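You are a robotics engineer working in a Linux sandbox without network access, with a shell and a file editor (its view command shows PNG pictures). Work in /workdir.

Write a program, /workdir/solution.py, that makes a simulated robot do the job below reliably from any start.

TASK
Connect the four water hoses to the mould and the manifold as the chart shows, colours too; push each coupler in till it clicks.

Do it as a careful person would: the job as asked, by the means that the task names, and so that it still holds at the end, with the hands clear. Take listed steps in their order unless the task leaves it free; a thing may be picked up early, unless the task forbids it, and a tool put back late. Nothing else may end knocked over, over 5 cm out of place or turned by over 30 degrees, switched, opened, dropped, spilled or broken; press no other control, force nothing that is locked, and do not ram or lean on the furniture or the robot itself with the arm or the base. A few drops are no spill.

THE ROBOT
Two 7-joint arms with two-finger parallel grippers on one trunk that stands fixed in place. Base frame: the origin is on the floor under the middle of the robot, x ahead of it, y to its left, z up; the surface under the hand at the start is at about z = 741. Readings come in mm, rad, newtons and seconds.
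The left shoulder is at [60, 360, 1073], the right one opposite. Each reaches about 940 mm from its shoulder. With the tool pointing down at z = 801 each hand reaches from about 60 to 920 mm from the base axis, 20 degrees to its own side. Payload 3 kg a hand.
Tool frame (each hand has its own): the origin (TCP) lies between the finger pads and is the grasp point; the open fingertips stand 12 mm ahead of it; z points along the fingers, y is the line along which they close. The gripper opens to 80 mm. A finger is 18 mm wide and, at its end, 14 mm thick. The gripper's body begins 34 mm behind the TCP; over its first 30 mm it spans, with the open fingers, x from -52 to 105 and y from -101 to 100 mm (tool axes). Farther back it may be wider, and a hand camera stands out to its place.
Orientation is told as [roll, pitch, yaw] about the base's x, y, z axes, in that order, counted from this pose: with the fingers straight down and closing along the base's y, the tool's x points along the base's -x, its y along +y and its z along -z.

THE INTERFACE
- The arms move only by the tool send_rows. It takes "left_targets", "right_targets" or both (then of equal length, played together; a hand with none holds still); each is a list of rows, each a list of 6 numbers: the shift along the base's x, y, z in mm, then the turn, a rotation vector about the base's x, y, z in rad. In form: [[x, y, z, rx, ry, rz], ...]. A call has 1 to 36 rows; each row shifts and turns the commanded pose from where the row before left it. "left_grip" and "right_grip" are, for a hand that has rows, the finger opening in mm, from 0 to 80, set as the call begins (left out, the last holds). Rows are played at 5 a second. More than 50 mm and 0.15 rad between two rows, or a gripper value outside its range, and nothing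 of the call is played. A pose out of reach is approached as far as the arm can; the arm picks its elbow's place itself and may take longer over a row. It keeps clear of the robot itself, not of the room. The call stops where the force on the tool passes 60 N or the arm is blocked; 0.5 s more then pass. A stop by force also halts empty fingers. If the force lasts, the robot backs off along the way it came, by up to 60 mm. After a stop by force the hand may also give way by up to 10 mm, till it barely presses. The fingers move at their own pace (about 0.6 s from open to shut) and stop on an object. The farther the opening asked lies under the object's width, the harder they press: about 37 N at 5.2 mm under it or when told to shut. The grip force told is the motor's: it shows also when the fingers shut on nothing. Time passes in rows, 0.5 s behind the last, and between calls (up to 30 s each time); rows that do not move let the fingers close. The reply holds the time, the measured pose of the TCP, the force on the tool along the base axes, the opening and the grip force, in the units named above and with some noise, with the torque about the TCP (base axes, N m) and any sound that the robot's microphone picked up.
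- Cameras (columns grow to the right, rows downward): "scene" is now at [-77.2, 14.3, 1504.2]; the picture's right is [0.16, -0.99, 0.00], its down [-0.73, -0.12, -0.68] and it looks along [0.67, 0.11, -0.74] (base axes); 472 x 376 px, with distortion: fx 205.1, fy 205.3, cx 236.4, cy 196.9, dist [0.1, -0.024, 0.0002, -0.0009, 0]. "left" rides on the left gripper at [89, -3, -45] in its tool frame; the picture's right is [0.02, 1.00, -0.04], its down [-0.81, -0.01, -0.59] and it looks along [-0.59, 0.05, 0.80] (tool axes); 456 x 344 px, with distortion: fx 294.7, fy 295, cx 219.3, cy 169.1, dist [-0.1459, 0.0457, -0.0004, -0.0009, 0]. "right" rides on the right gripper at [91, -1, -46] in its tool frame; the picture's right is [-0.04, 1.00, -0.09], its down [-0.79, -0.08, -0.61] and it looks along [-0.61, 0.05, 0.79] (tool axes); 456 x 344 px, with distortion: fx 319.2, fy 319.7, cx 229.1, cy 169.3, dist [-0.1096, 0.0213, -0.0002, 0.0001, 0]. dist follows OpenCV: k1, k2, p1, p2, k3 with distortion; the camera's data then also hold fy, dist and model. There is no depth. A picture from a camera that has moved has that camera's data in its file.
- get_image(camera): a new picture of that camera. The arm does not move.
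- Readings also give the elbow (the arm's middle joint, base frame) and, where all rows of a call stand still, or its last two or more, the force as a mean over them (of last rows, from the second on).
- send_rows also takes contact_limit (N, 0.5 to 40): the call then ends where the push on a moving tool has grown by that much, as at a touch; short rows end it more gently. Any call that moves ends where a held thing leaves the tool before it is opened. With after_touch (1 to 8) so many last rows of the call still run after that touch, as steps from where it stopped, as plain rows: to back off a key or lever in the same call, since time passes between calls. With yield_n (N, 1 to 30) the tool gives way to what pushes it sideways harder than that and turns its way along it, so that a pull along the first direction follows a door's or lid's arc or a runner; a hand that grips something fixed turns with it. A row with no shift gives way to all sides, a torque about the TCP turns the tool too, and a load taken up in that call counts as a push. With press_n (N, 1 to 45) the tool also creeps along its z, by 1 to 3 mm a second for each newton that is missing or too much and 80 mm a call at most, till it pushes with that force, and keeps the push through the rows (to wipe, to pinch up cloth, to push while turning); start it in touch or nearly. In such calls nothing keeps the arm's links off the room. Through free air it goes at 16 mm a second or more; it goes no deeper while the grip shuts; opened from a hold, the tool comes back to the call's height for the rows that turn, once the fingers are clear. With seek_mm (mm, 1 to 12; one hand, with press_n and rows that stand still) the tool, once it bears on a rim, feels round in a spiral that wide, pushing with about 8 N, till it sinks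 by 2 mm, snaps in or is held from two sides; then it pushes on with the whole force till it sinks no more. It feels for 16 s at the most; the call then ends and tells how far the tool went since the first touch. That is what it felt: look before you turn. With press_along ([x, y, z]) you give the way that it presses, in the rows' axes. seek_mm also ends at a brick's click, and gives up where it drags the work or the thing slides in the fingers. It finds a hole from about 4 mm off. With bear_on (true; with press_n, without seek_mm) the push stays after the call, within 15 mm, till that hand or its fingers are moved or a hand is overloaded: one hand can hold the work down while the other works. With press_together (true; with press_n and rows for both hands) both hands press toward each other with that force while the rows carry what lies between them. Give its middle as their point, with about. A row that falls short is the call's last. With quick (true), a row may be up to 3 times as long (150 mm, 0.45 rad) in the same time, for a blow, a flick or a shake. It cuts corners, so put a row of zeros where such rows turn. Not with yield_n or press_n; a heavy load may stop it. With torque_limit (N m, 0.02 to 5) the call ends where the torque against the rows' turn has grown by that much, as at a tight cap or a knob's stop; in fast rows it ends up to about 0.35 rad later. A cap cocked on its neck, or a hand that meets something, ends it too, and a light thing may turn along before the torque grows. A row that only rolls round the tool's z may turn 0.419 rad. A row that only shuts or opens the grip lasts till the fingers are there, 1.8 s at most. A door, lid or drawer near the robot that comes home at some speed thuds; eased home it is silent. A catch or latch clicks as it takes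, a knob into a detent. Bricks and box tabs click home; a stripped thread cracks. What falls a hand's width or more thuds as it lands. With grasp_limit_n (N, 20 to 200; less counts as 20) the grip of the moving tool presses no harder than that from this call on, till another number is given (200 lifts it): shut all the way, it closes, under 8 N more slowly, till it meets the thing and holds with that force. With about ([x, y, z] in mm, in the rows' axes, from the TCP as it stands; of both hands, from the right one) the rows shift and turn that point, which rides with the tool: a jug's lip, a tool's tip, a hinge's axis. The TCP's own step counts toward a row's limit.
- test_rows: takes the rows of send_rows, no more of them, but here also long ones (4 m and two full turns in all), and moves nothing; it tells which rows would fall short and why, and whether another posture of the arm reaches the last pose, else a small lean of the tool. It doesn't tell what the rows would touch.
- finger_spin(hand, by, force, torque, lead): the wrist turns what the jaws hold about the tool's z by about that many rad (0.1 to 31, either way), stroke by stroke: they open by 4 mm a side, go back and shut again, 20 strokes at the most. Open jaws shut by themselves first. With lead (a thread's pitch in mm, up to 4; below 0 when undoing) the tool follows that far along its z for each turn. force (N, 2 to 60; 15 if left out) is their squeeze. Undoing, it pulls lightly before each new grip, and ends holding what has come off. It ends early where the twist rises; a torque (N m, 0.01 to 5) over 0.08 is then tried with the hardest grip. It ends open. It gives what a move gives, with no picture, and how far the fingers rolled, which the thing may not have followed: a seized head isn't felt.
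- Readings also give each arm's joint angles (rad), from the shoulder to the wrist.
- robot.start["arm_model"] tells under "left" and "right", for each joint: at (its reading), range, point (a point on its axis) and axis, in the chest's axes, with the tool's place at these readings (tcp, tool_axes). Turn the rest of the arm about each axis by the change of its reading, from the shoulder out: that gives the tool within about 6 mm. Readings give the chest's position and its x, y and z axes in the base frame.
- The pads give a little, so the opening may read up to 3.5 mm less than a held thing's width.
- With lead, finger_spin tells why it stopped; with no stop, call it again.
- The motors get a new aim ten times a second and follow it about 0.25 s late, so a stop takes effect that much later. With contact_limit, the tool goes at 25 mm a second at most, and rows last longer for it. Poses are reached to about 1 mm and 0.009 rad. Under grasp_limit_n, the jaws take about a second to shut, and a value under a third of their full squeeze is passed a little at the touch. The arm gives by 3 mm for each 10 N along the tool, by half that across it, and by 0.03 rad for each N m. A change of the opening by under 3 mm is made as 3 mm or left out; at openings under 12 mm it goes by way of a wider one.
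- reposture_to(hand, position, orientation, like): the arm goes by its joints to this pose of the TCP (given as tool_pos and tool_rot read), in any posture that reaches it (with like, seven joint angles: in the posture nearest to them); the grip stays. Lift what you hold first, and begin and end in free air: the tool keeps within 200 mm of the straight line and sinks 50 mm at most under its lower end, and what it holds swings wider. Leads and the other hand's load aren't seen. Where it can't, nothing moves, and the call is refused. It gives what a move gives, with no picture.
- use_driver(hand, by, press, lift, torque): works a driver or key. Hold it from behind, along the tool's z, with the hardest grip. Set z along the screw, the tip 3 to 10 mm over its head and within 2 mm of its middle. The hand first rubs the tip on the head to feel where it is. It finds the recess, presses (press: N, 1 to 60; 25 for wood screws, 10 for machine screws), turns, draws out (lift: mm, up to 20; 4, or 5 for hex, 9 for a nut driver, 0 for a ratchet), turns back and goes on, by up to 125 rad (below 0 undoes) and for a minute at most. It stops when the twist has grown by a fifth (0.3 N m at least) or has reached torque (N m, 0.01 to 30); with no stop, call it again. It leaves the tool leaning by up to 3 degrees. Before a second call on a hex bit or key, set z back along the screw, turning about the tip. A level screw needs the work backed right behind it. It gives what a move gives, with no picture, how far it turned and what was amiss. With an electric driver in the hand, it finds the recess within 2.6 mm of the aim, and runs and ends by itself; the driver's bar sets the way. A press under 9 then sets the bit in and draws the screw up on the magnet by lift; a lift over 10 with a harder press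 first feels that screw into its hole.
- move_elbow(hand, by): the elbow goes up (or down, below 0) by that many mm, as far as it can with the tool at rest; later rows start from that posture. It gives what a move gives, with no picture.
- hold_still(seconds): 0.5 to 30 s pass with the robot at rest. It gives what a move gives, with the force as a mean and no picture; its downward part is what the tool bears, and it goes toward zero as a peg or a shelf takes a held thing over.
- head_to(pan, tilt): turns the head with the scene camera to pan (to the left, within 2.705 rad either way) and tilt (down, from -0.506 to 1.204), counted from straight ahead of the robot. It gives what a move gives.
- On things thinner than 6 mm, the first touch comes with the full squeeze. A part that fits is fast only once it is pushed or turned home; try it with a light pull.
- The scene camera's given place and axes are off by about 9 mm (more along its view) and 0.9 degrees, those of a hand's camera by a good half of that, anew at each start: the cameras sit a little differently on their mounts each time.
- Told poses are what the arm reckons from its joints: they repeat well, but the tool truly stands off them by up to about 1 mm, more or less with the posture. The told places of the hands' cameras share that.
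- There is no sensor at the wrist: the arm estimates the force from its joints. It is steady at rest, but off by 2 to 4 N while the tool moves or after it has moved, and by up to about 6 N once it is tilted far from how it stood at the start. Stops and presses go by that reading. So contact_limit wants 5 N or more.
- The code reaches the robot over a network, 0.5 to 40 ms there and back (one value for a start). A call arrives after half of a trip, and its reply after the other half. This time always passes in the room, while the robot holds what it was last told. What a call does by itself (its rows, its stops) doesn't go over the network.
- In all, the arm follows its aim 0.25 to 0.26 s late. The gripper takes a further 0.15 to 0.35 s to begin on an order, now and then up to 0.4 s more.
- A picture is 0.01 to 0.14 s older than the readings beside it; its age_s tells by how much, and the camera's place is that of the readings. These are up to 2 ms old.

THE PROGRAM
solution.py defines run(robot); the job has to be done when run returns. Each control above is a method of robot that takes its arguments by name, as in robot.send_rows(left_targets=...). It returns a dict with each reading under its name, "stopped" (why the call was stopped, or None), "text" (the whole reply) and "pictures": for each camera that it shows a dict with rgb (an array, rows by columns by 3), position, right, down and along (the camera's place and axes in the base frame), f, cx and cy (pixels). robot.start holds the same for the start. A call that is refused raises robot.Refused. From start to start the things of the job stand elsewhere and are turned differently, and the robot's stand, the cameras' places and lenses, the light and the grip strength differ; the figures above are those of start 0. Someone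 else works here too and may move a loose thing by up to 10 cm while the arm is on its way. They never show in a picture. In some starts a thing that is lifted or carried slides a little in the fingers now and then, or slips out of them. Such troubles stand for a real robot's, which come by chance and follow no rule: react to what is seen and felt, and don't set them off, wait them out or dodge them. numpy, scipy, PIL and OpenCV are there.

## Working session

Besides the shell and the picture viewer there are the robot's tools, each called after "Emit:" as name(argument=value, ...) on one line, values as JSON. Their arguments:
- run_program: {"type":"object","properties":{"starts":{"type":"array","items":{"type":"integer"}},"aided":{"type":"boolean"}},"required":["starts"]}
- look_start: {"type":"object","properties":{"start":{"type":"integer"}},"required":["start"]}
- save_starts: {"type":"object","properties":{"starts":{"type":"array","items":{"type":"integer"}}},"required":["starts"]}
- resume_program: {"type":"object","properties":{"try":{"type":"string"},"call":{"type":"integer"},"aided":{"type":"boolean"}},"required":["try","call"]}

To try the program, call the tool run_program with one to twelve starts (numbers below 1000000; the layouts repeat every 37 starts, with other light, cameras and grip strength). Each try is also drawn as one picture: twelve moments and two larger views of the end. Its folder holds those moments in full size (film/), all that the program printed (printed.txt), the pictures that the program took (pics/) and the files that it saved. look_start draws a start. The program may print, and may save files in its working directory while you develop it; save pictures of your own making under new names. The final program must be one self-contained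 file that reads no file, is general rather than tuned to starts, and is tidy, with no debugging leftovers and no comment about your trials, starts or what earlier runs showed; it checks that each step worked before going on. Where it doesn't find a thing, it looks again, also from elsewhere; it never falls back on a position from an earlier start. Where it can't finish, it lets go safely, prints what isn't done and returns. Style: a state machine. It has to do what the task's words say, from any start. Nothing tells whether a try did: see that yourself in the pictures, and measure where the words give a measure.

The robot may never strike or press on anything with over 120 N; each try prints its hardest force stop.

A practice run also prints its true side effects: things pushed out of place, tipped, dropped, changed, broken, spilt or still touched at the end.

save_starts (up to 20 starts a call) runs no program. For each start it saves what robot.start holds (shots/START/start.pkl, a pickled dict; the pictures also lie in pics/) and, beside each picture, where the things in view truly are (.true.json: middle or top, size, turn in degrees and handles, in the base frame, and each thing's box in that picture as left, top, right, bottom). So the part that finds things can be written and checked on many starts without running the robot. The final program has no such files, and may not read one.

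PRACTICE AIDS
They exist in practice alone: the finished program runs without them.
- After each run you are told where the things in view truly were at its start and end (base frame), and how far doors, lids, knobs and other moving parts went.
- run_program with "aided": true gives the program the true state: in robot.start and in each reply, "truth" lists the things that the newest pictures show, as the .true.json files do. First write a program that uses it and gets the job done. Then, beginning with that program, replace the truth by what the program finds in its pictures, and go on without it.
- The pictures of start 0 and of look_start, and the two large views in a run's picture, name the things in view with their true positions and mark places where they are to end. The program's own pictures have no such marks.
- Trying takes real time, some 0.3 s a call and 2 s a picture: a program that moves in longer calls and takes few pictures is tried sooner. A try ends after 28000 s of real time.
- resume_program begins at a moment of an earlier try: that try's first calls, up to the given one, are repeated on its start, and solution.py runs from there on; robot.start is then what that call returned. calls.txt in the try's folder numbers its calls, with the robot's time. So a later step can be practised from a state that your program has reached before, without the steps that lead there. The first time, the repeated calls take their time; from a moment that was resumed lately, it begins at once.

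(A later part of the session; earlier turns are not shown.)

```bash
cd /workdir && ls && ls runs | tail -20 && cat src/70_job.py
```

```text
__pycache__
base.py
build.sh
cam.py
dev
mont.py
pics
runs
shots
show.py
solution.py
src
start0
t1.py
t2.py
t3.py
v
030_start31
030_start32
030_start33
032_start25
032_start31
032_start62
032_start68
033_start179
033_start216
033_start321
033_start34
033_start35
033_start36
033_start63
033_start66
033_start69
033_start70
034_start34
034_start36
034_start71
# ---------------------------------------------------------------- the job

MOULD_LOOKS = [(450, 60), (450, 220), (450, -100), (560, 60), (350, 60), (560, 260), (560, -140), (350, 260)]
# In the station's frame: x, y, z and the tool's yaw, pitch and roll in degrees.
PORT_LOOKS = [(-110, 0, 185, 0, -10, 0), (-75, 0, 110, 0, -13, 0), (-115, 70, 145, -35, -13, 0),
              (-115, -70, 145, 35, -13, 0), (-75, 25, 145, 0, -13, 25), (-75, -25, 145, 0, -13, -25),
              (-65, 0, 95, 0, -33, 0), (-70, 0, 185, 0, 12, 0)]
CHART_LOOKS = [(-50, 0), (-130, 0), (-50, 100), (-50, -100), (-130, 160), (-130, -160)]
MANIFOLD_LOOKS = [(-110, -215), (-110, -300), (-160, -260), (-80, -260), (-140, -380)]
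SURVEY_LOOKS = {"left": [(-50, 330), (-95, 0)], "right": [(-50, -540), (-95, -290)]}
SURVEY_SHIFTS = [(0, 0), (-70, -60), (60, 70)]
COUPLER_WIDTHS, ASKEW_WIDTHS, HOSE_WIDTHS = (15, 21), (15, 36), (3, 9)      # what the closed fingers may read
LYING_SPREAD, HELD_SPREAD = (4, 4, 6, 0.15, 0.1, 0.2, 0.02), (3, 1, 3, 0.02, 0.02, 0.3, 0.001)    # see fit_coupler
WIDE_OPEN, TOW_LIMIT = 80.0, 15.0           # mm; N
HARDEST_PUSH, ARM_STIFFNESS = 54.0, 5.0     # N; N for each mm, at the most
TRIAL_PULL, FERRULE_BACK = 4.0, 32.0
MOST_MOVES, MOST_SETBACKS = 45, 30


class Job:
    """The state machine: each state does one step, checks it and returns the next state."""

    def __init__(self, robot):
        self.robot = robot
        self.sounds = []
        self.arms = self.left, self.right = [Arm(robot, name, self.sounds) for name in ("left", "right")]
        self.arm = self.left
        self.station = self.circuit = self.move = None
        self.mould_looks = iter(MOULD_LOOKS * 2)    # those still to be tried
        self.fresh_look = self.find_mould           # the state to go on from after a setback
        self.sightings = []
        self.planners = []
        self.chance = np.random.default_rng(0)
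        self.held = None            # the coupler in the fingers, and the hand's pose when it was there
        self.trail = []             # the poses passed since the fingers closed
        self.target = None          # port, colour, and where the TCP is when that coupler is home
        self.latched = 0            # how many couplers were heard to snap in, and not to pop out again
        self.seated = {}            # port: colour
        self.unsure = {}            # port: (gap, colour) of a coupler that is in it but perhaps not home
        self.failures = []          # where a hold came to nothing
        self.moves = self.setbacks = 0
        self.shifts = 0             # hoses laid down since a coupler went home
        self.surveys = 0            # since a move worked
        self.vain_surveys = 0       # since a move was chosen

    def run(self):
        state = self.find_mould
        while state:
            try:
                state = state()
            except (Setback, self.robot.Refused, ValueError) as trouble:
                print(f"Setback: {trouble}")
                self.setbacks += 1
                state = self.recover if self.setbacks <= MOST_SETBACKS else self.finish
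            except GiveUp as trouble:
                print(f"Giving up: {trouble}")
                state = self.finish

    # ---- helpers

    def rise(self, arm):
        if arm.pose.point[2] < ROUGH_BENCH_Z + 190:
            arm.go(arm.pose.at(at_height(arm.pose.point, ROUGH_BENCH_Z + 200)), step=20)

    def park(self, arm):
        if np.linalg.norm(arm.pose.point - arm.park.point) > 20:
            self.rise(arm)
            if not arm.go(arm.pose.at(arm.park.point)):
                arm.take_posture(PARK_POSTURES[0])

    def use(self, arm):
        """Work with this arm, the other one out of its way."""
        self.park(self.left if arm is self.right else self.right)
        self.arm = arm
        return arm

    def get_ready(self, arm, poses, least_ease):
        """Bring the arm into the posture from which it best gets through the poses; False if it can't."""
        ease = arm.linkage.ease(PARK_POSTURES, [arm.park, *poses])
        if ease.max() < least_ease:
            return False
        self.park(self.use(arm))
        return arm.take_posture(PARK_POSTURES[np.minimum(ease, 0.3).argmax()]) and arm.can_go(*poses)

    def look_from(self, arm, x, y, z, yaw, pitch, roll=0):
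        pose = Pose(self.station.world([x, y, z]), self.station.heading + yaw * DEG, pitch * DEG, roll * DEG)
        if not arm.go(pose) and arm.is_cramped:
            self.park(arm)
            arm.take_posture(PARK_POSTURES[0])
            arm.go(pose.at(at_height(pose.point, PARK[2])), pose)
        return arm.look()

    def measure_ports(self, arm, middle, wanted):
        """Look at the ports round y = middle from all sides, and fit their places and the camera's mount."""
        for aside in (0, -30, 30):
            for x, y, *rest in PORT_LOOKS:
                picture = self.look_from(arm, x, y + middle + aside, *rest)
                holes = [locate_hole(picture, port, self.station.left) for port in self.station.ports]
                self.sightings += [(picture, port, pixel) for port, pixel in enumerate(holes) if pixel is not None]
                ports, misses = adjust(self.station.ports, self.sightings, self.arms)
                self.station = Station(ports)
            good = [port for (picture, port, _), miss in zip(self.sightings, misses) if picture.arm is arm and miss < 1]
            if all(good.count(port) >= 3 for port in wanted):
                return
        raise Setback("the ports could not be measured")

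    def grip_at(self, grasp, least, most):
        """Go gently to the pose and close the fingers on something between these widths."""
        arm = self.arm
        if not any(arm.go(grasp.shifted(lift * UP), step=4, contact_limit=9) for lift in (0.0, 1.2)):
            raise Setback("the fingers did not get down beside it")
        arm.trim()
        self.trail = [arm.pose]
        if not least < arm.set_grip(0) < most or arm.reply["stopped"]:
            raise Setback(f"the fingers closed to {arm.width:.1f} mm")

    @property
    def has_snapped(self):
        return self.sounds[-1:] == ["snap"]

    def strain(self, steps):
        """Aim into the port by these steps, then ease off again; returns how far the hand went."""
        arm, inward = self.arm, self.station.inward
        start, depth = arm.pose.point, 0.0
        for step in steps:
            depth += step
            if not arm.play([[*(step / 5 * inward), 0, 0, 0]] * 5 + arm.REST * 2) or self.has_snapped:
                break
        went = (arm.pose.point - start) @ inward
        if not arm.reply["stopped"]:
            arm.play([[*((went - depth) / 2 * inward), 0, 0, 0]] * 2 + arm.REST)
        return went

    def push(self):
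        """Push harder and harder; True if the coupler has snapped in."""
        self.strain((HARDEST_PUSH - np.linalg.norm(self.arm.force)) / ARM_STIFFNESS for _ in range(5))
        return self.has_snapped

    def let_go(self, way, play=8.0):
        """Open a little, draw the fingers clear along way, then open wide and rise."""
        arm = self.arm
        arm.set_grip(max(GRIP_OPENING + 1, arm.width + play))
        self.trail = []
        arm.go(arm.pose.shifted(way), step=12)
        arm.set_grip(WIDE_OPEN)
        self.rise(arm)

    def put_down(self):
        """Lay what the hand holds on free bench, and raise the hand."""
        arm, trail = self.arm, self.trail
        if len(trail) > 1 and arm.width > 3:
            arm.go(*self.move.planner.way_back(trail + [arm.pose]), step=5, turn=0.1, contact_limit=TOW_LIMIT)
            arm.go(arm.pose.at(at_height(arm.pose.point, self.station.bench_z + LAY_HEIGHT)), step=5, contact_limit=8)
        if trail:
            self.let_go(40 * UP)
        self.rise(arm)

    # ---- states

    def find_mould(self):
        """Look for the mould's row of six ports, and measure them."""
        arm = self.use(self.left)
        arm.mount_error = np.zeros(6)
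        for x, y in self.mould_looks:
            arm.go(Pose(np.array([x, y, ROUGH_BENCH_Z + 360]), 0.0, -10 * DEG), grip=WIDE_OPEN)
            row = find_port_row(arm.look())
            if row is not None:
                self.station, self.sightings = Station(row), []
                self.measure_ports(arm, 20, range(6))
                return self.study_chart
        raise GiveUp("the mould is not to be seen")

    def study_chart(self):
        """Read which colour is to join which ports."""
        for x, y in CHART_LOOKS:
            self.circuit = read_chart(self.look_from(self.left, x, y, 290, 0, -38))
            if self.circuit and tuple(colour for colour, *_ in self.circuit) == HOSES:
                return self.find_manifold
        raise Setback("the chart could not be read")

    def find_manifold(self):
        """Look for the supply and the return port under their blue and red labels, and measure them."""
        arm, station = self.use(self.right), self.station
        arm.go(Pose(station.world([-150, -250, 300]), station.heading, 0.0), grip=WIDE_OPEN)
        found = {}
        for x, y in MANIFOLD_LOOKS:
            picture = self.look_from(arm, x, y, 185, 0, -10)
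            for socket in find_sockets(picture, station.world([0, -350, PORT_HEIGHT]), station.left, 180):
                found.setdefault(label_colour(picture, socket, station.left), socket)
            if "blue" in found and "red" in found:
                self.station = Station(np.r_[station.ports[:6], [found["blue"], found["red"]]])
                self.measure_ports(arm, self.station.port_ys[5:].mean() + 18, (6, 7))
                self.fresh_look = self.survey
                return self.survey
        raise Setback("the manifold was not to be seen")

    def survey(self):
        """Look over the whole bench, from elsewhere if the last look led to nothing, and check the seated couplers."""
        pictures = []
        shift = SURVEY_SHIFTS[self.surveys % len(SURVEY_SHIFTS)]
        self.surveys += 1
        for arm in sorted(self.arms, key=lambda arm: arm is not self.arm):
            here = self.station.local(self.use(arm).pose.point)
            for x, y in sorted(np.add(SURVEY_LOOKS[arm.name], shift), key=lambda look: abs(look[1] - here[1])):
                pictures.append(self.look_from(arm, x, y, 390, -180 * arm.side, 30))
        self.check_seats(pictures)
        if len(self.seated) == len(self.station.ports):
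            return self.finish
        if self.moves >= MOST_MOVES:
            raise GiveUp("too many attempts")
        if self.unsure:
            return self.grip_in_port
        self.planners = self.plan_for(Bench(pictures, self.station, self.seated))
        return self.choose

    def check_seats(self, pictures):
        """See which couplers are in their ports.  If fewer are latched, those that may be loose are unsure."""
        present = {}
        for colour, *ports in self.circuit:
            for port in ports:
                gap, clarity = seat_gap(pictures, self.station, port, colour)
                if clarity > (0.3 if port in self.seated else 0.55):
                    present[port] = gap, colour
        self.latched += self.sounds.count("snap") - self.sounds.count("pop")
        if self.unsure and self.sounds[-1:] != ["pop"]:
            self.latched = max(self.latched, len(self.seated))      # a pull by hand outweighs the count
        self.sounds.clear()
        sure = [port for port in present if port in self.seated or len(present) <= self.latched]
        self.seated = {port: present[port][1] for port in sure if len(sure) <= self.latched}
        self.unsure = {port: state for port, state in present.items() if port not in self.seated}

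    def plan_for(self, bench):
        """A planner for each hose that is still to be connected."""
        loose, connected = {}, []
        for colour in COLOURS:
            pairs = [tuple(ports) for wanted, *ports in self.circuit if wanted == colour]
            free, begun, done = ([pair for pair in pairs if sum(port in self.seated for port in pair) == count]
                                 for count in range(3))
            anchors = {port: pair for pair in begun for port in pair if port in self.seated}
            connected += [bench.connected_hose(colour, pair) for pair in done]
            for hose in bench.loose_hoses(colour, anchors, len(free)):
                loose[hose] = anchors.get(hose.anchor) or max(free)
        for hose in loose:
            hose.burdens = [other for other in loose if bench.lies_under(hose, other)]
        return [Planner(hose, sorted(pair, key=lambda port: -self.station.port_ys[port]),
                        [other for other in [*loose, *connected] if other is not hose],
                        self.station, self.seated, self.arms, self.failures, self.chance)
                for hose, pair in loose.items()]

    def choose(self):
        """Choose the next move; if a coupler is missing or nothing can be done, look again from elsewhere."""
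        seen = len(self.seated) + sum(len(planner.hose.in_sight) for planner in self.planners)
        if self.planners and (seen == len(self.station.ports) or self.vain_surveys):
            least_ease = 0.05 if self.vain_surveys or self.shifts > 2 else 0.15
            for move in itertools.islice(best_moves(self.planners, self.shifts), 80):
                if self.get_ready(move.hold.arm, move.poses, least_ease):
                    self.move, self.vain_surveys = move, 0
                    self.moves += 1
                    if move.hold.coupler:
                        return self.take_coupler
                    return self.rake if move.hold.piece is None else self.take_hose
            self.failures.clear()
        self.vain_surveys += 1
        if self.vain_surveys > 2 * len(SURVEY_SHIFTS):
            raise GiveUp("no loose coupler can be found or reached")
        return self.survey

    def take_coupler(self):
        """Measure the coupler from close by, and grip it."""
        arm, move, expected = self.arm, self.move, self.move.hold.coupler
        arm.must_go(move.grasp.shifted(200 * UP), move.grasp.shifted(110 * UP), grip=move.hold.opening)
        high = arm.look()
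        hidden = np.maximum(self.station.cover(high, self.seated), high.finger_cover())
        found = [coupler for _, coupler in find_couplers(high, expected.centre[2], hidden)
                 if coupler.colour == expected.colour and np.linalg.norm(coupler.centre - expected.centre) < 14
                 and abs(wrap(coupler.heading - expected.heading)) < 20 * DEG]
        if not found:
            raise Setback("the coupler is not where it was")
        arm.must_go(move.grasp.shifted(45 * UP), step=15)
        coupler, match = fit_coupler(found[0], [high, arm.look()], LYING_SPREAD)
        if match < 0.68 or np.linalg.norm((coupler.centre - expected.centre)[:2]) > 14:
            raise Setback("the coupler is not to be seen clearly")
        if abs(coupler.rise) < 5 * DEG and coupler.centre[2] < expected.centre[2] + 1.5:
            coupler = replace(coupler, centre=at_height(coupler.centre, expected.centre[2]), rise=0.0)

        heading = arm.heading(move.grasp) + wrap(coupler.heading - expected.heading)
        grasp = grip_on(arm, coupler, heading, move.grasp.pitch)
        grasp.pitch = min(grasp.pitch, 36 * DEG)
        if move.planner.room(arm, grasp, move.hold.opening) < 3:
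            grasp.pitch = move.grasp.pitch
        arm.must_go(grasp.shifted(28 * UP), step=8)
        arm.trim(0.8)
        self.grip_at(grasp, *(ASKEW_WIDTHS if move.port is None else COUPLER_WIDTHS))
        pose = arm.pose
        across = pose.axes[:, 1]
        centre = coupler.centre - across * ((coupler.centre - pose.point) @ across)
        self.held = replace(coupler, centre=centre, heading=arm.heading(pose)), pose
        return self.carry

    def take_hose(self):
        """Find the piece of hose from two sides, and grip it."""
        arm, move, bench_z = self.arm, self.move, self.station.bench_z
        arm.must_go(move.grasp.shifted(200 * UP), grip=WIDE_OPEN)
        pictures = []
        for aside in (-30, 30):
            arm.must_go(move.grasp.shifted(125 * UP + aside * move.grasp.axes[:, 1]))
            pictures.append(arm.look())
        shift = locate_hose(pictures, move.planner.hose.colour, move.hold.piece, bench_z)
        if shift is None:
            raise Setback("the hose is not where it was")
        grasp = pinch_on(arm, move.hold.piece.mean(0) + shift, arm.heading(move.grasp), move.grasp.pitch, bench_z)
        if move.planner.room(arm, grasp, move.hold.opening) < 2:
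            raise Setback("there is no room to grip the hose")
        arm.must_go(grasp.shifted(100 * UP), grasp.shifted(30 * UP), step=15, grip=move.hold.opening)
        self.grip_at(grasp, *HOSE_WIDTHS)
        return self.carry

    def rake(self):
        """Set the shut fingers down behind the hose, and draw it away from the ports."""
        arm, move = self.arm, self.move
        arm.must_go(move.grasp.shifted(200 * UP), move.grasp.shifted(80 * UP), grip=0)
        arm.trim(0.8)
        arm.must_go(move.grasp, move.route[-1], step=5, contact_limit=10)
        return self.lay_down

    def carry(self):
        """Follow the route, as long as nothing pulls and the fingers keep their hold."""
        arm, width = self.arm, self.arm.width
        for pose in self.move.route:
            arm.must_go(pose, step=10, turn=0.1, contact_limit=TOW_LIMIT)
            self.trail.append(pose)
            if arm.width < min(width - 3.5, COUPLER_WIDTHS[0]):
                raise Setback("it slipped out of the fingers")
        return self.lay_down if self.move.port is None else self.line_up

    def lay_down(self):
        """Lower the hose to the bench and let go."""
        self.arm.go(self.move.poses[-1], step=5, contact_limit=8)
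        self.let_go(40 * UP)
        self.shifts += 1
        self.surveys = 0
        return self.survey

    def line_up(self):
        """See how the coupler sits in the fingers, and bring its spigot before the port."""
        arm, station = self.arm, self.station
        coupler, grasp = self.held
        picture = arm.look()
        pose = arm.pose
        coupler, match = fit_coupler(coupler.carried(grasp, pose), [picture], HELD_SPREAD)
        if match < 0.85:
            raise Setback("the coupler has slid in the fingers")
        level = Pose(pose.point, pose.yaw + wrap(station.heading - coupler.heading),
                     np.clip(pose.pitch - coupler.rise, 20 * DEG, 38 * DEG))
        mouth = level.shifted(station.ports[self.move.port] - coupler.carried(pose, level).point(TIP))
        self.target = self.move.port, coupler.colour, mouth.point + (TIP - HEX_FRONT) * station.inward
        self.trail.append(mouth.shifted(-30 * station.inward + 10 * UP))
        arm.must_go(self.trail[-1], step=12)
        arm.must_go(mouth.shifted(-5 * station.inward), step=5, contact_limit=TOW_LIMIT)
        arm.trim()
        return self.push_in

    def grip_in_port(self):
        """Take hold of the unsure coupler that stands out farthest."""
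        station = self.station
        self.moves += 1
        port = max(self.unsure, key=self.unsure.get)
        gap, colour = self.unsure[port]
        coupler = station.seated_coupler(port, colour, max(gap, 0))
        arm = min(self.arms, key=lambda arm: np.linalg.norm(arm.shoulder - coupler.centre))
        grasp = grip_on(arm, coupler, station.heading, LEANS[0])
        above = grasp.shifted(200 * UP - 40 * station.inward)
        if not self.get_ready(arm, [above, grasp], 0.0):
            raise Setback("the port is out of reach")
        arm.must_go(above, grip=GRIP_OPENING)
        arm.must_go(grasp.shifted(30 * UP - 5 * station.inward), step=15)
        self.grip_at(grasp, *COUPLER_WIDTHS)
        self.target = port, colour, grasp.point + max(gap, 0) * station.inward
        return self.try_pull

    def try_pull(self):
        """A coupler that bears a light pull is latched; one that follows it is pushed in again."""
        is_loose = self.strain([-TRIAL_PULL]) < -TRIAL_PULL / 3 or "pop" in self.sounds
        return self.push_in if is_loose else self.release

    def push_in(self):
        """Feel for the hole and push."""
        arm, inward = self.arm, self.station.inward
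        for _ in range(2):
            arm.play(arm.REST * 3, press_n=30, press_along=inward.tolist(), seek_mm=5)
            if self.has_snapped:
                return self.release
            if arm.width < 12:
                raise Setback("it slipped out of the fingers")
            if (self.target[2] - arm.pose.point) @ inward < 8:
                return self.push_home
        raise Setback("the spigot did not find the hole")

    def push_home(self):
        """Push till the coupler snaps in, which it may do only as the fingers open."""
        if not self.push():
            self.arm.set_grip(GRIP_OPENING)
        return self.release if self.has_snapped else self.push_at_collar

    def push_at_collar(self):
        """The fingers may slide before the coupler snaps in: shut them on its ferrule and push at its collar."""
        arm, station = self.arm, self.station
        behind = station.seated_coupler(self.target[0], gap=FERRULE_BACK)
        arm.must_go(grip_on(arm, behind, station.heading, LEANS[0]), step=5)
        arm.trim()
        if arm.set_grip(0) > HOSE_WIDTHS[0] and self.push():
            return self.release
        raise Setback("the coupler did not snap in")

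    def release(self):
        """Let go of the coupler that is home."""
        port, colour, _ = self.target
        self.seated[port] = colour
        self.shifts = self.surveys = 0
        self.let_go(45 * UP - 12 * self.station.inward, play=0.0)
        return self.survey

    def recover(self):
        """Put down what is held and begin anew with a look."""
        if self.move:
            self.failures.append(self.move.grasp.point)
        self.put_down()
        return self.fresh_look

    def finish(self):
        """Take the hands clear and tell what is not done."""
        try:
            self.put_down()
            for arm in self.arms:
                self.park(arm)
        except self.robot.Refused as trouble:
            print(f"The hands could not be parked: {trouble}")
        names = [*"123456", "SUPPLY", "RETURN"]
        undone = [f"{colour} hose to {names[port]}" for colour, *ports in self.circuit or () for port in ports
                  if port not in self.seated]
        if self.circuit and not undone:
            print("All four hoses are connected.")
        else:
            print("Not done:", ", ".join(undone) or "all four hoses")


def run(robot):
    Job(robot).run()
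```

```bash
cd /workdir && ls runs/033_start36 runs/034_start36 && cat runs/033_start36/printed.txt && sed -n 195,240p runs/033_start36/calls.txt
```

```text
runs/033_start36:
calls.txt
film
film.png
pics
printed.txt
solution.py

runs/034_start36:
calls.txt
film
film.png
fit0083.pkl
fit0092.pkl
fit0141.pkl
fit0151.pkl
fit0235.pkl
fit0251.pkl
fit0294.pkl
fit0307.pkl
fit0382.pkl
fit0394.pkl
fit0424.pkl
fit0433.pkl
fit0522.pkl
fit0539.pkl
fit0583.pkl
fit0596.pkl
joints.txt
log.txt
mv0073.pkl
mv0131.pkl
mv0185.pkl
mv0225.pkl
mv0284.pkl
mv0332.pkl
mv0372.pkl
mv0414.pkl
mv0471.pkl
mv0512.pkl
mv0573.pkl
pics
printed.txt
solution.py
sv0073.pkl
sv0131.pkl
sv0185.pkl
sv0225.pkl
sv0284.pkl
sv0332.pkl
sv0372.pkl
sv0414.pkl
sv0471.pkl
sv0512.pkl
sv0573.pkl
Setback: the coupler did not snap in
Giving up: no loose coupler can be found or reached
Not done: red hose to 6, red hose to RETURN
195 322.5 s send_rows
196 324.4 s send_rows
197 325.3 s send_rows
198 326.2 s send_rows
199 328.1 s send_rows
200 330.4 s send_rows
201 335.6 s send_rows
202 341.3 s send_rows
203 350.0 s send_rows
204 350.7 s send_rows
205 350.8 s get_image
206 352.8 s send_rows
207 354.5 s send_rows
208 355.4 s send_rows
209 356.3 s send_rows
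210 357.2 s send_rows
211 358.1 s send_rows
212 369.1 s send_rows
213 371.0 s send_rows
214 372.9 s send_rows
215 374.8 s send_rows
216 376.7 s send_rows
217 378.6 s send_rows
218 379.7 s send_rows
219 382.1 s send_rows
220 383.9 s send_rows
221 384.9 s send_rows
222 385.8 s send_rows
223 386.7 s send_rows
224 387.6 s send_rows
225 389.5 s send_rows
226 391.4 s send_rows
227 392.7 s send_rows
228 394.8 s send_rows
229 396.3 s send_rows
230 398.2 s send_rows
231 398.9 s send_rows
232 398.9 s get_image
233 401.1 s send_rows
234 401.8 s send_rows
235 401.8 s get_image
236 403.9 s send_rows
237 405.6 s send_rows
238 406.4 s send_rows
239 406.4 s get_image
240 408.9 s send_rows
```

```bash
cd /workdir && cat src/30_arm.py && cat dev/hooks.py && cat build.sh && cat dev/resume45.py
```

```text
# ---------------------------------------------------------------- arms

PARK = np.array([470.0, 540.0, 1130.0])     # of the left hand; the right one's is opposite
PARK_POSTURES = np.array([[-2.38, 0.68, 2.18, 2.25, -0.55, 1.36, 0.05],       # elbow out,
                          [-2.18, 0.88, 2.10, 2.22, -0.73, 1.49, 0.20],       # far out,
                          [-0.61, -0.35, 0.17, 2.28, 0.06, 1.20, -0.47],      # up
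                          [-1.42, -0.56, 0.86, 2.26, 0.43, 1.29, -0.77]])     # and in
FOLDED_SPAN, EASY_SPAN = 230.0, 280.0       # from the shoulder to the wrist, at the least


@dataclass
class Pose:
    """A place of the TCP with the tool's yaw (not wrapped) and pitch."""
    point: np.ndarray
    yaw: float
    pitch: float
    roll: float = 0.0

    @property
    def axes(self):
        return Rotation.from_euler("xyz", [self.roll, self.pitch, self.yaw]).as_matrix() @ TOOL_DOWN

    @property
    def vector(self):
        return np.r_[self.point, self.yaw, self.pitch, self.roll]

    def at(self, point):
        return Pose(np.asarray(point, float), self.yaw, self.pitch, self.roll)

    def shifted(self, shift):
        return self.at(self.point + shift)

    def row_to(self, other):
        return np.r_[other.point - self.point, Rotation.from_matrix(other.axes @ self.axes.T).as_rotvec()]


def poses_along(poses, step, turn):
    """The way through the poses, cut into pieces of at most step mm and turn rad."""
    way = [poses[0]]
    for start, end in zip(poses, poses[1:]):
        change = end.vector - start.vector
        count = int(np.ceil(max(np.linalg.norm(change[:3]) / step, np.abs(change[3:]).sum() / turn, 1)))
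        way += [Pose(v[:3], *v[3:]) for v in np.linspace(start.vector, end.vector, count + 1)[1:]]
    return way


def rows_through(poses, step, turn):
    way = poses_along(poses, step, turn)
    return [start.row_to(end).tolist() for start, end in zip(way, way[1:])]


def box_shell(xs, ys, zs):
    """Points on the faces of a box, about 10 mm apart."""
    points = box_corners(*(np.linspace(low, high, int((high - low) // 10) + 2) for low, high in (xs, ys, zs)))
    return points[np.any((points == points.min(0)) | (points == points.max(0)), axis=1)]


class Linkage:
    """An arm's joints, to foresee how they will turn as the tool moves."""

    def __init__(self, start, name):
        model = {key: np.array(start["arm_model"][name][key], float)
                 for key in ("at", "range", "point", "axis", "tcp", "tool_axes")}
        chest, chest_axes = np.array(start["chest position"]), np.array(start["chest axes"])
        self.zero, self.ends = model["at"], model["range"].T
        self.points, self.axes = chest + model["point"] @ chest_axes, model["axis"] @ chest_axes
        self.tcp = chest + model["tcp"] @ chest_axes
        self.tool = Rotation.from_matrix((model["tool_axes"] @ chest_axes).T)

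    def slack(self, joints):
        """How far the joints are from their ends."""
        return np.minimum(joints - self.ends[0], self.ends[1] - joints).min(-1)

    def step_toward(self, joints, pose):
        """For rows of joint angles, the least change that brings the tool to a pose nearby."""
        turn, shift, points, axes = Rotation.identity(len(joints)), 0.0, [], []
        for point, axis, angles in zip(self.points, self.axes, (joints - self.zero).T):
            points.append(turn.apply(point) + shift)
            axes.append(turn.apply(axis))
            turn = turn * Rotation.from_rotvec(np.outer(angles, axis))
            shift = points[-1] - turn.apply(point)
        tcp = turn.apply(self.tcp) + shift
        rates = np.dstack([np.cross(axes, tcp - points) / 1000, axes]).transpose(1, 2, 0)
        twist = Rotation.from_matrix(pose.axes) * (turn * self.tool).inv()
        miss = np.c_[(pose.point - tcp) / 1000, twist.as_rotvec()]
        return (np.linalg.pinv(rates) @ miss[..., None])[..., 0]

    def ease(self, joints, poses):
        """For rows of joint angles to begin from, how well the way keeps off the joints' ends and off singularities."""
        ease = np.inf
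        for pose in poses_along(poses, 12, 0.06):
            change = self.step_toward(joints, pose)
            joints = joints + change
            ease = np.minimum(ease, np.minimum(self.slack(joints), 0.6 - 2 * np.abs(change).max(1)))
            if ease.max() < 0:
                break
        return ease


class Arm:
    """One arm with its gripper and camera."""

    REST = [[0.0] * 6]

    def __init__(self, robot, name, sounds):
        self.robot, self.name, self.sounds = robot, name, sounds
        self.side = 1 if name == "left" else -1
        self.reply = robot.start
        self.aim = Pose(np.zeros(3), 0.0, 0.0)
        self.aim = self.pose
        self.park = Pose(PARK * [1, self.side, 1], 0.0, 0.0)
        self.mount_error = np.zeros(6)
        first = Picture(robot.start["pictures"][name], self)
        self.camera_axes = first.told_axes @ self.aim.axes
        self.camera_place = (first.told_centre - self.aim.point) @ self.aim.axes
        self.body = np.concatenate([box_shell((-22, 22), (-101, 101), (-95, -34)),
                                    box_shell((-52, -25), (-16, 16), (-80, -43)),
                                    box_shell((22, 80), (-16, 16), (-70, -61)),
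                                    self.camera_place + box_shell((-15, 15), (-2, 24), (-29, -3)) @ self.camera_axes])

        self.linkage = Linkage(robot.start, name)
        self.shoulder, elbow, wrist = self.linkage.points[[0, 3, 4]]
        self.span = np.linalg.norm(elbow - self.shoulder) + np.linalg.norm(wrist - elbow)
        self.wrist = (wrist - self.linkage.tcp) @ self.aim.axes

    def reading(self, what):
        return np.array(self.reply[f"{self.name}_{what}"], float)

    @property
    def pose(self):
        roll, pitch, yaw = self.reading("tool_rot")
        return Pose(self.reading("tool_pos"), self.aim.yaw + wrap(yaw - self.aim.yaw), pitch, roll)

    @property
    def width(self):
        return float(self.reading("width"))

    @property
    def force(self):
        return self.reading("force")

    def facing(self, point, heading, lean):
        """The pose with the camera ahead along heading and the hand leaning back."""
        return Pose(np.asarray(point, float), heading - self.side * np.pi, lean)

    def heading(self, pose):
        return pose.yaw + self.side * np.pi

    def can_face(self, heading):
        return -78 * DEG < self.side * heading < 320 * DEG

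    def outline(self, pose, opening):
        """Points on the hand's surface."""
        gap = opening / 2
        fingers = np.r_[box_corners((-9, 9), np.linspace(-gap - 14, gap + 14, 8), (0, 12)),
                        box_corners((-11, 11), np.linspace(-gap - 26, gap + 26, 9), (-22, -10))]
        return pose.point + np.r_[self.body, fingers] @ pose.axes.T

    def within_reach(self, pose, nearest=FOLDED_SPAN):
        """A quick guess; can_go asks the robot."""
        x, y, z = (self.shoulder - pose.point) @ pose.axes
        return nearest < np.hypot(np.hypot(x, y) - np.hypot(*self.wrist[:2]), z - self.wrist[2]) < self.span - 12

    def _take(self, reply):
        self.reply = reply
        self.sounds += re.findall("snap|pop", str(reply.get("heard", "")))

    def play(self, rows, grip=None, **options):
        """Send rows; False if the robot stopped them."""
        if grip is not None:
            options[f"{self.name}_grip"] = float(grip)
        for first in range(0, len(rows), 36):
            self._take(self.robot.send_rows(**{f"{self.name}_targets": rows[first:first + 36]}, **options))
            if self.reply["stopped"]:
                return False
        return True

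    def go(self, *poses, step=35.0, turn=0.14, **options):
        """Move through the poses; True if the tool has arrived at the last."""
        for pose in poses:
            rows = rows_through([self.pose, pose], step, turn)
            free = self.play(rows, **options)
            self.aim = Pose(pose.point, (self.aim.yaw + pose.yaw) / 2, pose.pitch)
            miss = self.pose.row_to(pose)
            if not free or np.linalg.norm(miss[:3]) > 6 or np.linalg.norm(miss[3:]) > 0.05:
                self.aim = self.pose
                return False
            self.aim = pose
        return True

    def must_go(self, *poses, **options):
        if not self.go(*poses, **options):
            raise Setback(f"the {self.name} hand did not arrive ({self.reply['stopped'] or 'fell short'})")

    @property
    def is_cramped(self):
        return self.linkage.slack(self.reading("joint angles")) < 0.05

    def take_posture(self, joints):
        """Go to the park pose by the joints; False if the robot finds no way there."""
        for _ in range(3):
            with suppress(self.robot.Refused):
                self._take(self.robot.reposture_to(hand=self.name, position=self.park.point.tolist(),
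                                                   orientation=[0.0, 0.0, 0.0], like=joints.tolist()))
                self.aim = self.park
                return True
        return False

    def trim(self, tolerance=0.5):
        """Take out what is left between the tool's pose and its aim."""
        for _ in range(4):
            miss = self.pose.row_to(self.aim)
            if np.linalg.norm(miss[:3]) < tolerance and np.linalg.norm(miss[3:]) < 0.012:
                break
            self.play([(0.8 * miss).tolist()] + self.REST)

    def can_go(self, *poses):
        path = [self.aim, *poses]
        rows = next(r for r in (rows_through(path, 80.0 * k, 0.3 * k) for k in range(1, 12)) if len(r) <= 36)
        try:
            return "fall short" not in self.robot.test_rows(**{f"{self.name}_targets": rows})["text"]
        except self.robot.Refused:
            return False

        self.play(self.REST * 5, grip=opening)
        return self.width

    def look(self):
        self.play(self.REST)
        return Picture(self.robot.get_image(camera=self.name)["pictures"][self.name], self)




# ================= dev hooks
import pickle, time, traceback
np.set_printoptions(precision=1, suppress=True, linewidth=200)
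_L = open('log.txt', 'w'); _J = None; _T = {}; _N = [0]
def log(*a): print(*a, file=_L, flush=True)
def _c(c): return f"{c.colour[:3]}{_J.station.local(c.centre)} h{wrap(c.heading-_J.station.heading)/DEG:.1f} r{c.rise/DEG:.1f} ro{c.roll/DEG:.0f} s{c.scale:.3f}"
def _pk(p): return dict(p.__dict__, arm=p.arm.name, maps=None, grey=None, rgb=np.clip(p.rgb.round(), 1, 255).astype(np.uint8))
def _arms(): return {a.name: dict(mount_error=a.mount_error, camera_axes=a.camera_axes, camera_place=a.camera_place) for a in _J.arms}
class _R:
    def __init__(s, r): s.r = r; s.start = r.start; s.Refused = r.Refused; s.n = 0; s.truth = []
    def __getattr__(s, k):
        def f(**kw):
            s.n += 1; o = getattr(s.r, k)(**kw)
            if k in ('send_rows', 'reposture_to'):
                a = kw.get('hand') or ('left' if 'left_targets' in kw else 'right')
                print(s.n, k[:4], a[0], *o[a+'_joint angles'], '|', *o[a+'_tool_pos'], '|', *o[a+'_force'], '|', o[a+'_width'], file=_Q, flush=True)
                if k != 'send_rows' and np.abs(np.subtract(o[a+'_joint angles'], kw['like'])).max() > 0.1: log('    reposture', a, kw['like'], o[a+'_joint angles'])
                if 'press_n' in kw and not o.get('heard'): log('    ', [l for l in o['text'].split('\n') if not re.match('left|right|chest|head|clock|heard', l)])
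            if o.get('truth'): s.truth = o['truth']
            if k == 'test_rows':
                if 'fall short' in o['text']: log('    test:', o['text'][:160])
            elif k != 'get_image' and (o.get('stopped') or o.get('heard') or 'press_n' in kw):
                a = _J.arm.name
                log(f"    call {s.n} stopped={str(o.get('stopped')).split('): ')[-1].split('; the comm')[0]} heard={o.get('heard')} F={o.get(a+'_force')} at {_J.station.local(o[a+'_tool_pos']) if _J.station else ''} w={o[a+'_width']}")
            return o
        return f
_fit = fit_coupler
def fit_coupler(g, ps, spread):
    c, q = _fit(g, ps, spread)
    t = [(_J.station.local(t['centre']), round(wrap((t['yaw']+90)*DEG-_J.station.heading)/DEG), t['tilt']) for t in _J.robot.truth if 'coupler' in t['name'] and 'yaw' in t and np.linalg.norm(t['centre']-c.centre) < 12]
    log('    fit', _c(g), '->', _c(c), f'q{q:.2f}', *(t[0] if t else ()))
    pickle.dump(dict(pts=_J.station.ports, arms=_arms(), pics=[_pk(p) for p in ps], guess=g.__dict__, fit=c.__dict__), open(f'fit{_J.robot.n:04d}.pkl', 'wb'))
    return c, q
_BM = Bench.__init__
def _bm(s, ps, st, seated):
    pickle.dump(dict(pts=st.ports, arms=_arms(), pics=[_pk(p) for p in ps], seated=dict(seated), failures=list(_J.failures)), open(f'sv{_J.robot.n:04d}.pkl', 'wb')); _BM(s, ps, st, seated)
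Bench.__init__ = _bm
_lh = locate_hose
def locate_hose(ps, c, piece, z):
    r = _lh(ps, c, piece, z); log('    hose', _J.station.local(piece.mean(0)), r); return r
MOST_MOVES, MOST_SETBACKS = 32, 12
_G = []; _sg = seat_gap; _Q = open('joints.txt', 'w')
def seat_gap(ps, st, port, c):
    g, q = _sg(ps, st, port, c)
    if q > 0.15: _G.append(f'{port}:{g:.1f}/{q:.2f}')
    return g, q
def print(*a, **k):
    import builtins
    builtins.print(*([str(x)[:70] for x in a] if not k else a), **k)
def _wrap(name):
    f = getattr(Job, name)
    def g(s):
        t = time.process_time(); n = s.robot.n
        try: r = f(s)
        except Exception as e:
            log(f'{n} {name} RAISED', repr(e), s.station.local(s.arm.pose.point) if s.station else ''); raise
        x = ''
        if name == 'survey': x = ' '.join(_G) + f' L{s.latched} S{len(s.seated)} U{len(s.unsure)}'; _G.clear()
        if name == 'choose' and r != s.survey:
            m = s.move; P = m.planner; st = s.station
            x = f"{m.hold.arm.name} {P.hose.colour} node {m.hold.node} anchor {P.hose.anchor} port {m.port} cost {m.cost:.1f} lean {m.grasp.pitch/DEG:.0f} skew {m.hold.kink/DEG if not m.hold.coupler else (m.hold.opening>30)*25+(m.hold.opening>50)*25:.0f} route " + ' '.join(f"{st.local(p.point)[:2].round().astype(int)}@{(m.hold.arm.heading(p)-st.heading)/DEG:.0f}" for p in m.route)
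            pickle.dump(dict(chain=P.chain, colour=P.hose.colour, anchor=P.hose.anchor, node=m.hold.node, port=m.port, cost=m.cost, arm=m.hold.arm.name, places=np.array([st.flat(p.point) for p in m.route]), heights=np.array([st.local(p.point)[2] for p in m.route]), turns=np.array([p.yaw-m.grasp.yaw for p in m.route])), open(f'mv{n:04d}.pkl', 'wb'))
        if name in ('take_coupler', 'take_hose'): x = f'w {s.arm.width}'
        if name == 'line_up': x = f'at {s.station.local(s.arm.pose.point)} pitch {s.arm.pose.pitch/DEG:.1f} F {s.arm.force} w {s.arm.width}'
        if name not in ('carry', 'push_in', 'lay_down'): log(f"{n} {name} t={s.arm.reply['clock']:.0f} cpu{time.process_time()-t:.0f}", x)
        return r
    setattr(Job, name, g)
for _n in 'find_mould study_chart find_manifold survey choose take_coupler take_hose rake carry lay_down line_up grip_in_port try_pull push_in push_home push_at_collar recover finish'.split(): _wrap(_n)
_ea = Linkage.ease
def ease(s, j, p):
    e = _ea(s, j, p); log('    ease', *[f'{x:.2f}' for x in e]); return e
Linkage.ease = ease
def run(robot):
    global _J
    _J = Job(_R(robot))
    try: _J.run()
    except Exception: log(traceback.format_exc()); raise
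    log('END moves', _J.moves, 'setbacks', _J.setbacks, 'seated', len(_J.seated))
#!/bin/sh
cd /workdir
if [ "$1" = final ]; then cat src/*.py > solution.py; else cat src/*.py dev/hooks.py $1 > solution.py; fi
python -m py_compile solution.py

def run(robot):
    global _J
    import glob
    print(robot.start.get('heard'), robot.start.get('stopped'), end='\n')
    d = pickle.load(open(sorted(glob.glob('/workdir/runs/024_start45/sv*.pkl'))[-1], 'rb')) if False else _STATE
    R = _R(robot); R.start = dict(robot.start, pictures={n: robot.get_image(camera=n)["pictures"][n] for n in ("left", "right")})
    _J = J = Job(R)
    J.station = Station(np.array(d['pts'])); J.circuit = [('black',0,2),('black',1,4),('blue',3,6),('red',5,7)]
    for a in J.arms: a.mount_error = np.array(d['mount'][a.name])
    J.find_mould = J.survey; J.latched = 6
    for a in J.arms: a.take_posture(PARK_POSTURES[0])
    try: J.run()
    except Exception: log(traceback.format_exc()); raise
    log('END moves', _J.moves, 'setbacks', _J.setbacks, 'seated', len(_J.seated))
MOST_MOVES = 14
_STATE = {'pts': [[722.5676330779024, 232.588403655424, 790.9124256279487], [724.0182235250086, 184.5792610365227, 790.8624924220114], [725.4258445528494, 136.56954927084274, 790.8380054153664], [726.896555047965, 88.57361106682498, 790.8061189832256], [728.2848844998966, 40.60280801112783, 790.8035466663904], [729.7979415932314, -7.395158278547352, 790.7573491828398], [733.9292365195213, -144.41290396386583, 790.7068372999734], [735.9493359793563, -210.3916726528521, 790.642496850027]], 'mount': {'left': [-1.9455957262654435, 1.5542645700014892, -1.4381250758579682, 0.0014864505863293608, 0.0018609044544526446, 0.008029445674972446], 'right': [0.3264584811681964, -0.7932066272881023, -3.052242522309724, 7.329883238324306e-05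, -0.005272310420130081, 0.004518972094973049]}}
```

```bash
cd /workdir && cat runs/034_start36/printed.txt | head -80; grep -n -i "seek\|snap\|felt\|collar\|push" runs/034_start36/log.txt | cut -c1-260 | head -80
```

```text
All four hoses are connected.
13:96 push_home t=155 cpu0 
14:    call 113 stopped=None heard=snap F=[-46.3, 5.5, 17.3] at [-44.1 -25.6  65.4] w=6.0
15:103 push_at_collar t=171 cpu0 
25:155 push_home t=259 cpu0 
26:    call 167 stopped=None heard=snap F=[-34.8, -9.1, 3.8] at [ -43.1 -257.2   59.6] w=10.2
27:162 push_at_collar t=268 cpu0 
42:255 push_home t=436 cpu0 
43:    call 266 stopped=None heard=snap F=[-35.0, -5.1, 8.3] at [ -42.7 -323.3   60.1] w=10.2
44:262 push_at_collar t=444 cpu0 
54:    call 314 stopped=None heard=snap F=[-34.7, 9.6, 4.7] at [ -13.7 -121.    58.8] w=18.6
55:312 push_home t=525 cpu0 
74:    call 397 stopped=it sank and bears again, or is held from two sides heard=snap F=[-2.0, 1.3, -1.1] at [-16.5 -72.8  59.4] w=18.6
84:440 push_home t=803 cpu0 
85:    call 453 stopped=None heard=snap F=[-36.4, 2.7, 5.1] at [-43.   70.9  60.2] w=10.2
86:447 push_at_collar t=814 cpu0 
101:542 push_home t=1004 cpu0 
102:    call 555 stopped=None heard=snap F=[-34.8, 2.5, 3.4] at [-43.1  22.6  59.7] w=10.2
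103:549 push_at_collar t=1014 cpu0 
113:    call 602 stopped=None heard=snap F=[-34.5, 2.4, 2.5] at [-13.8 119.   58.9] w=18.6
114:600 push_home t=1091 cpu0 
```

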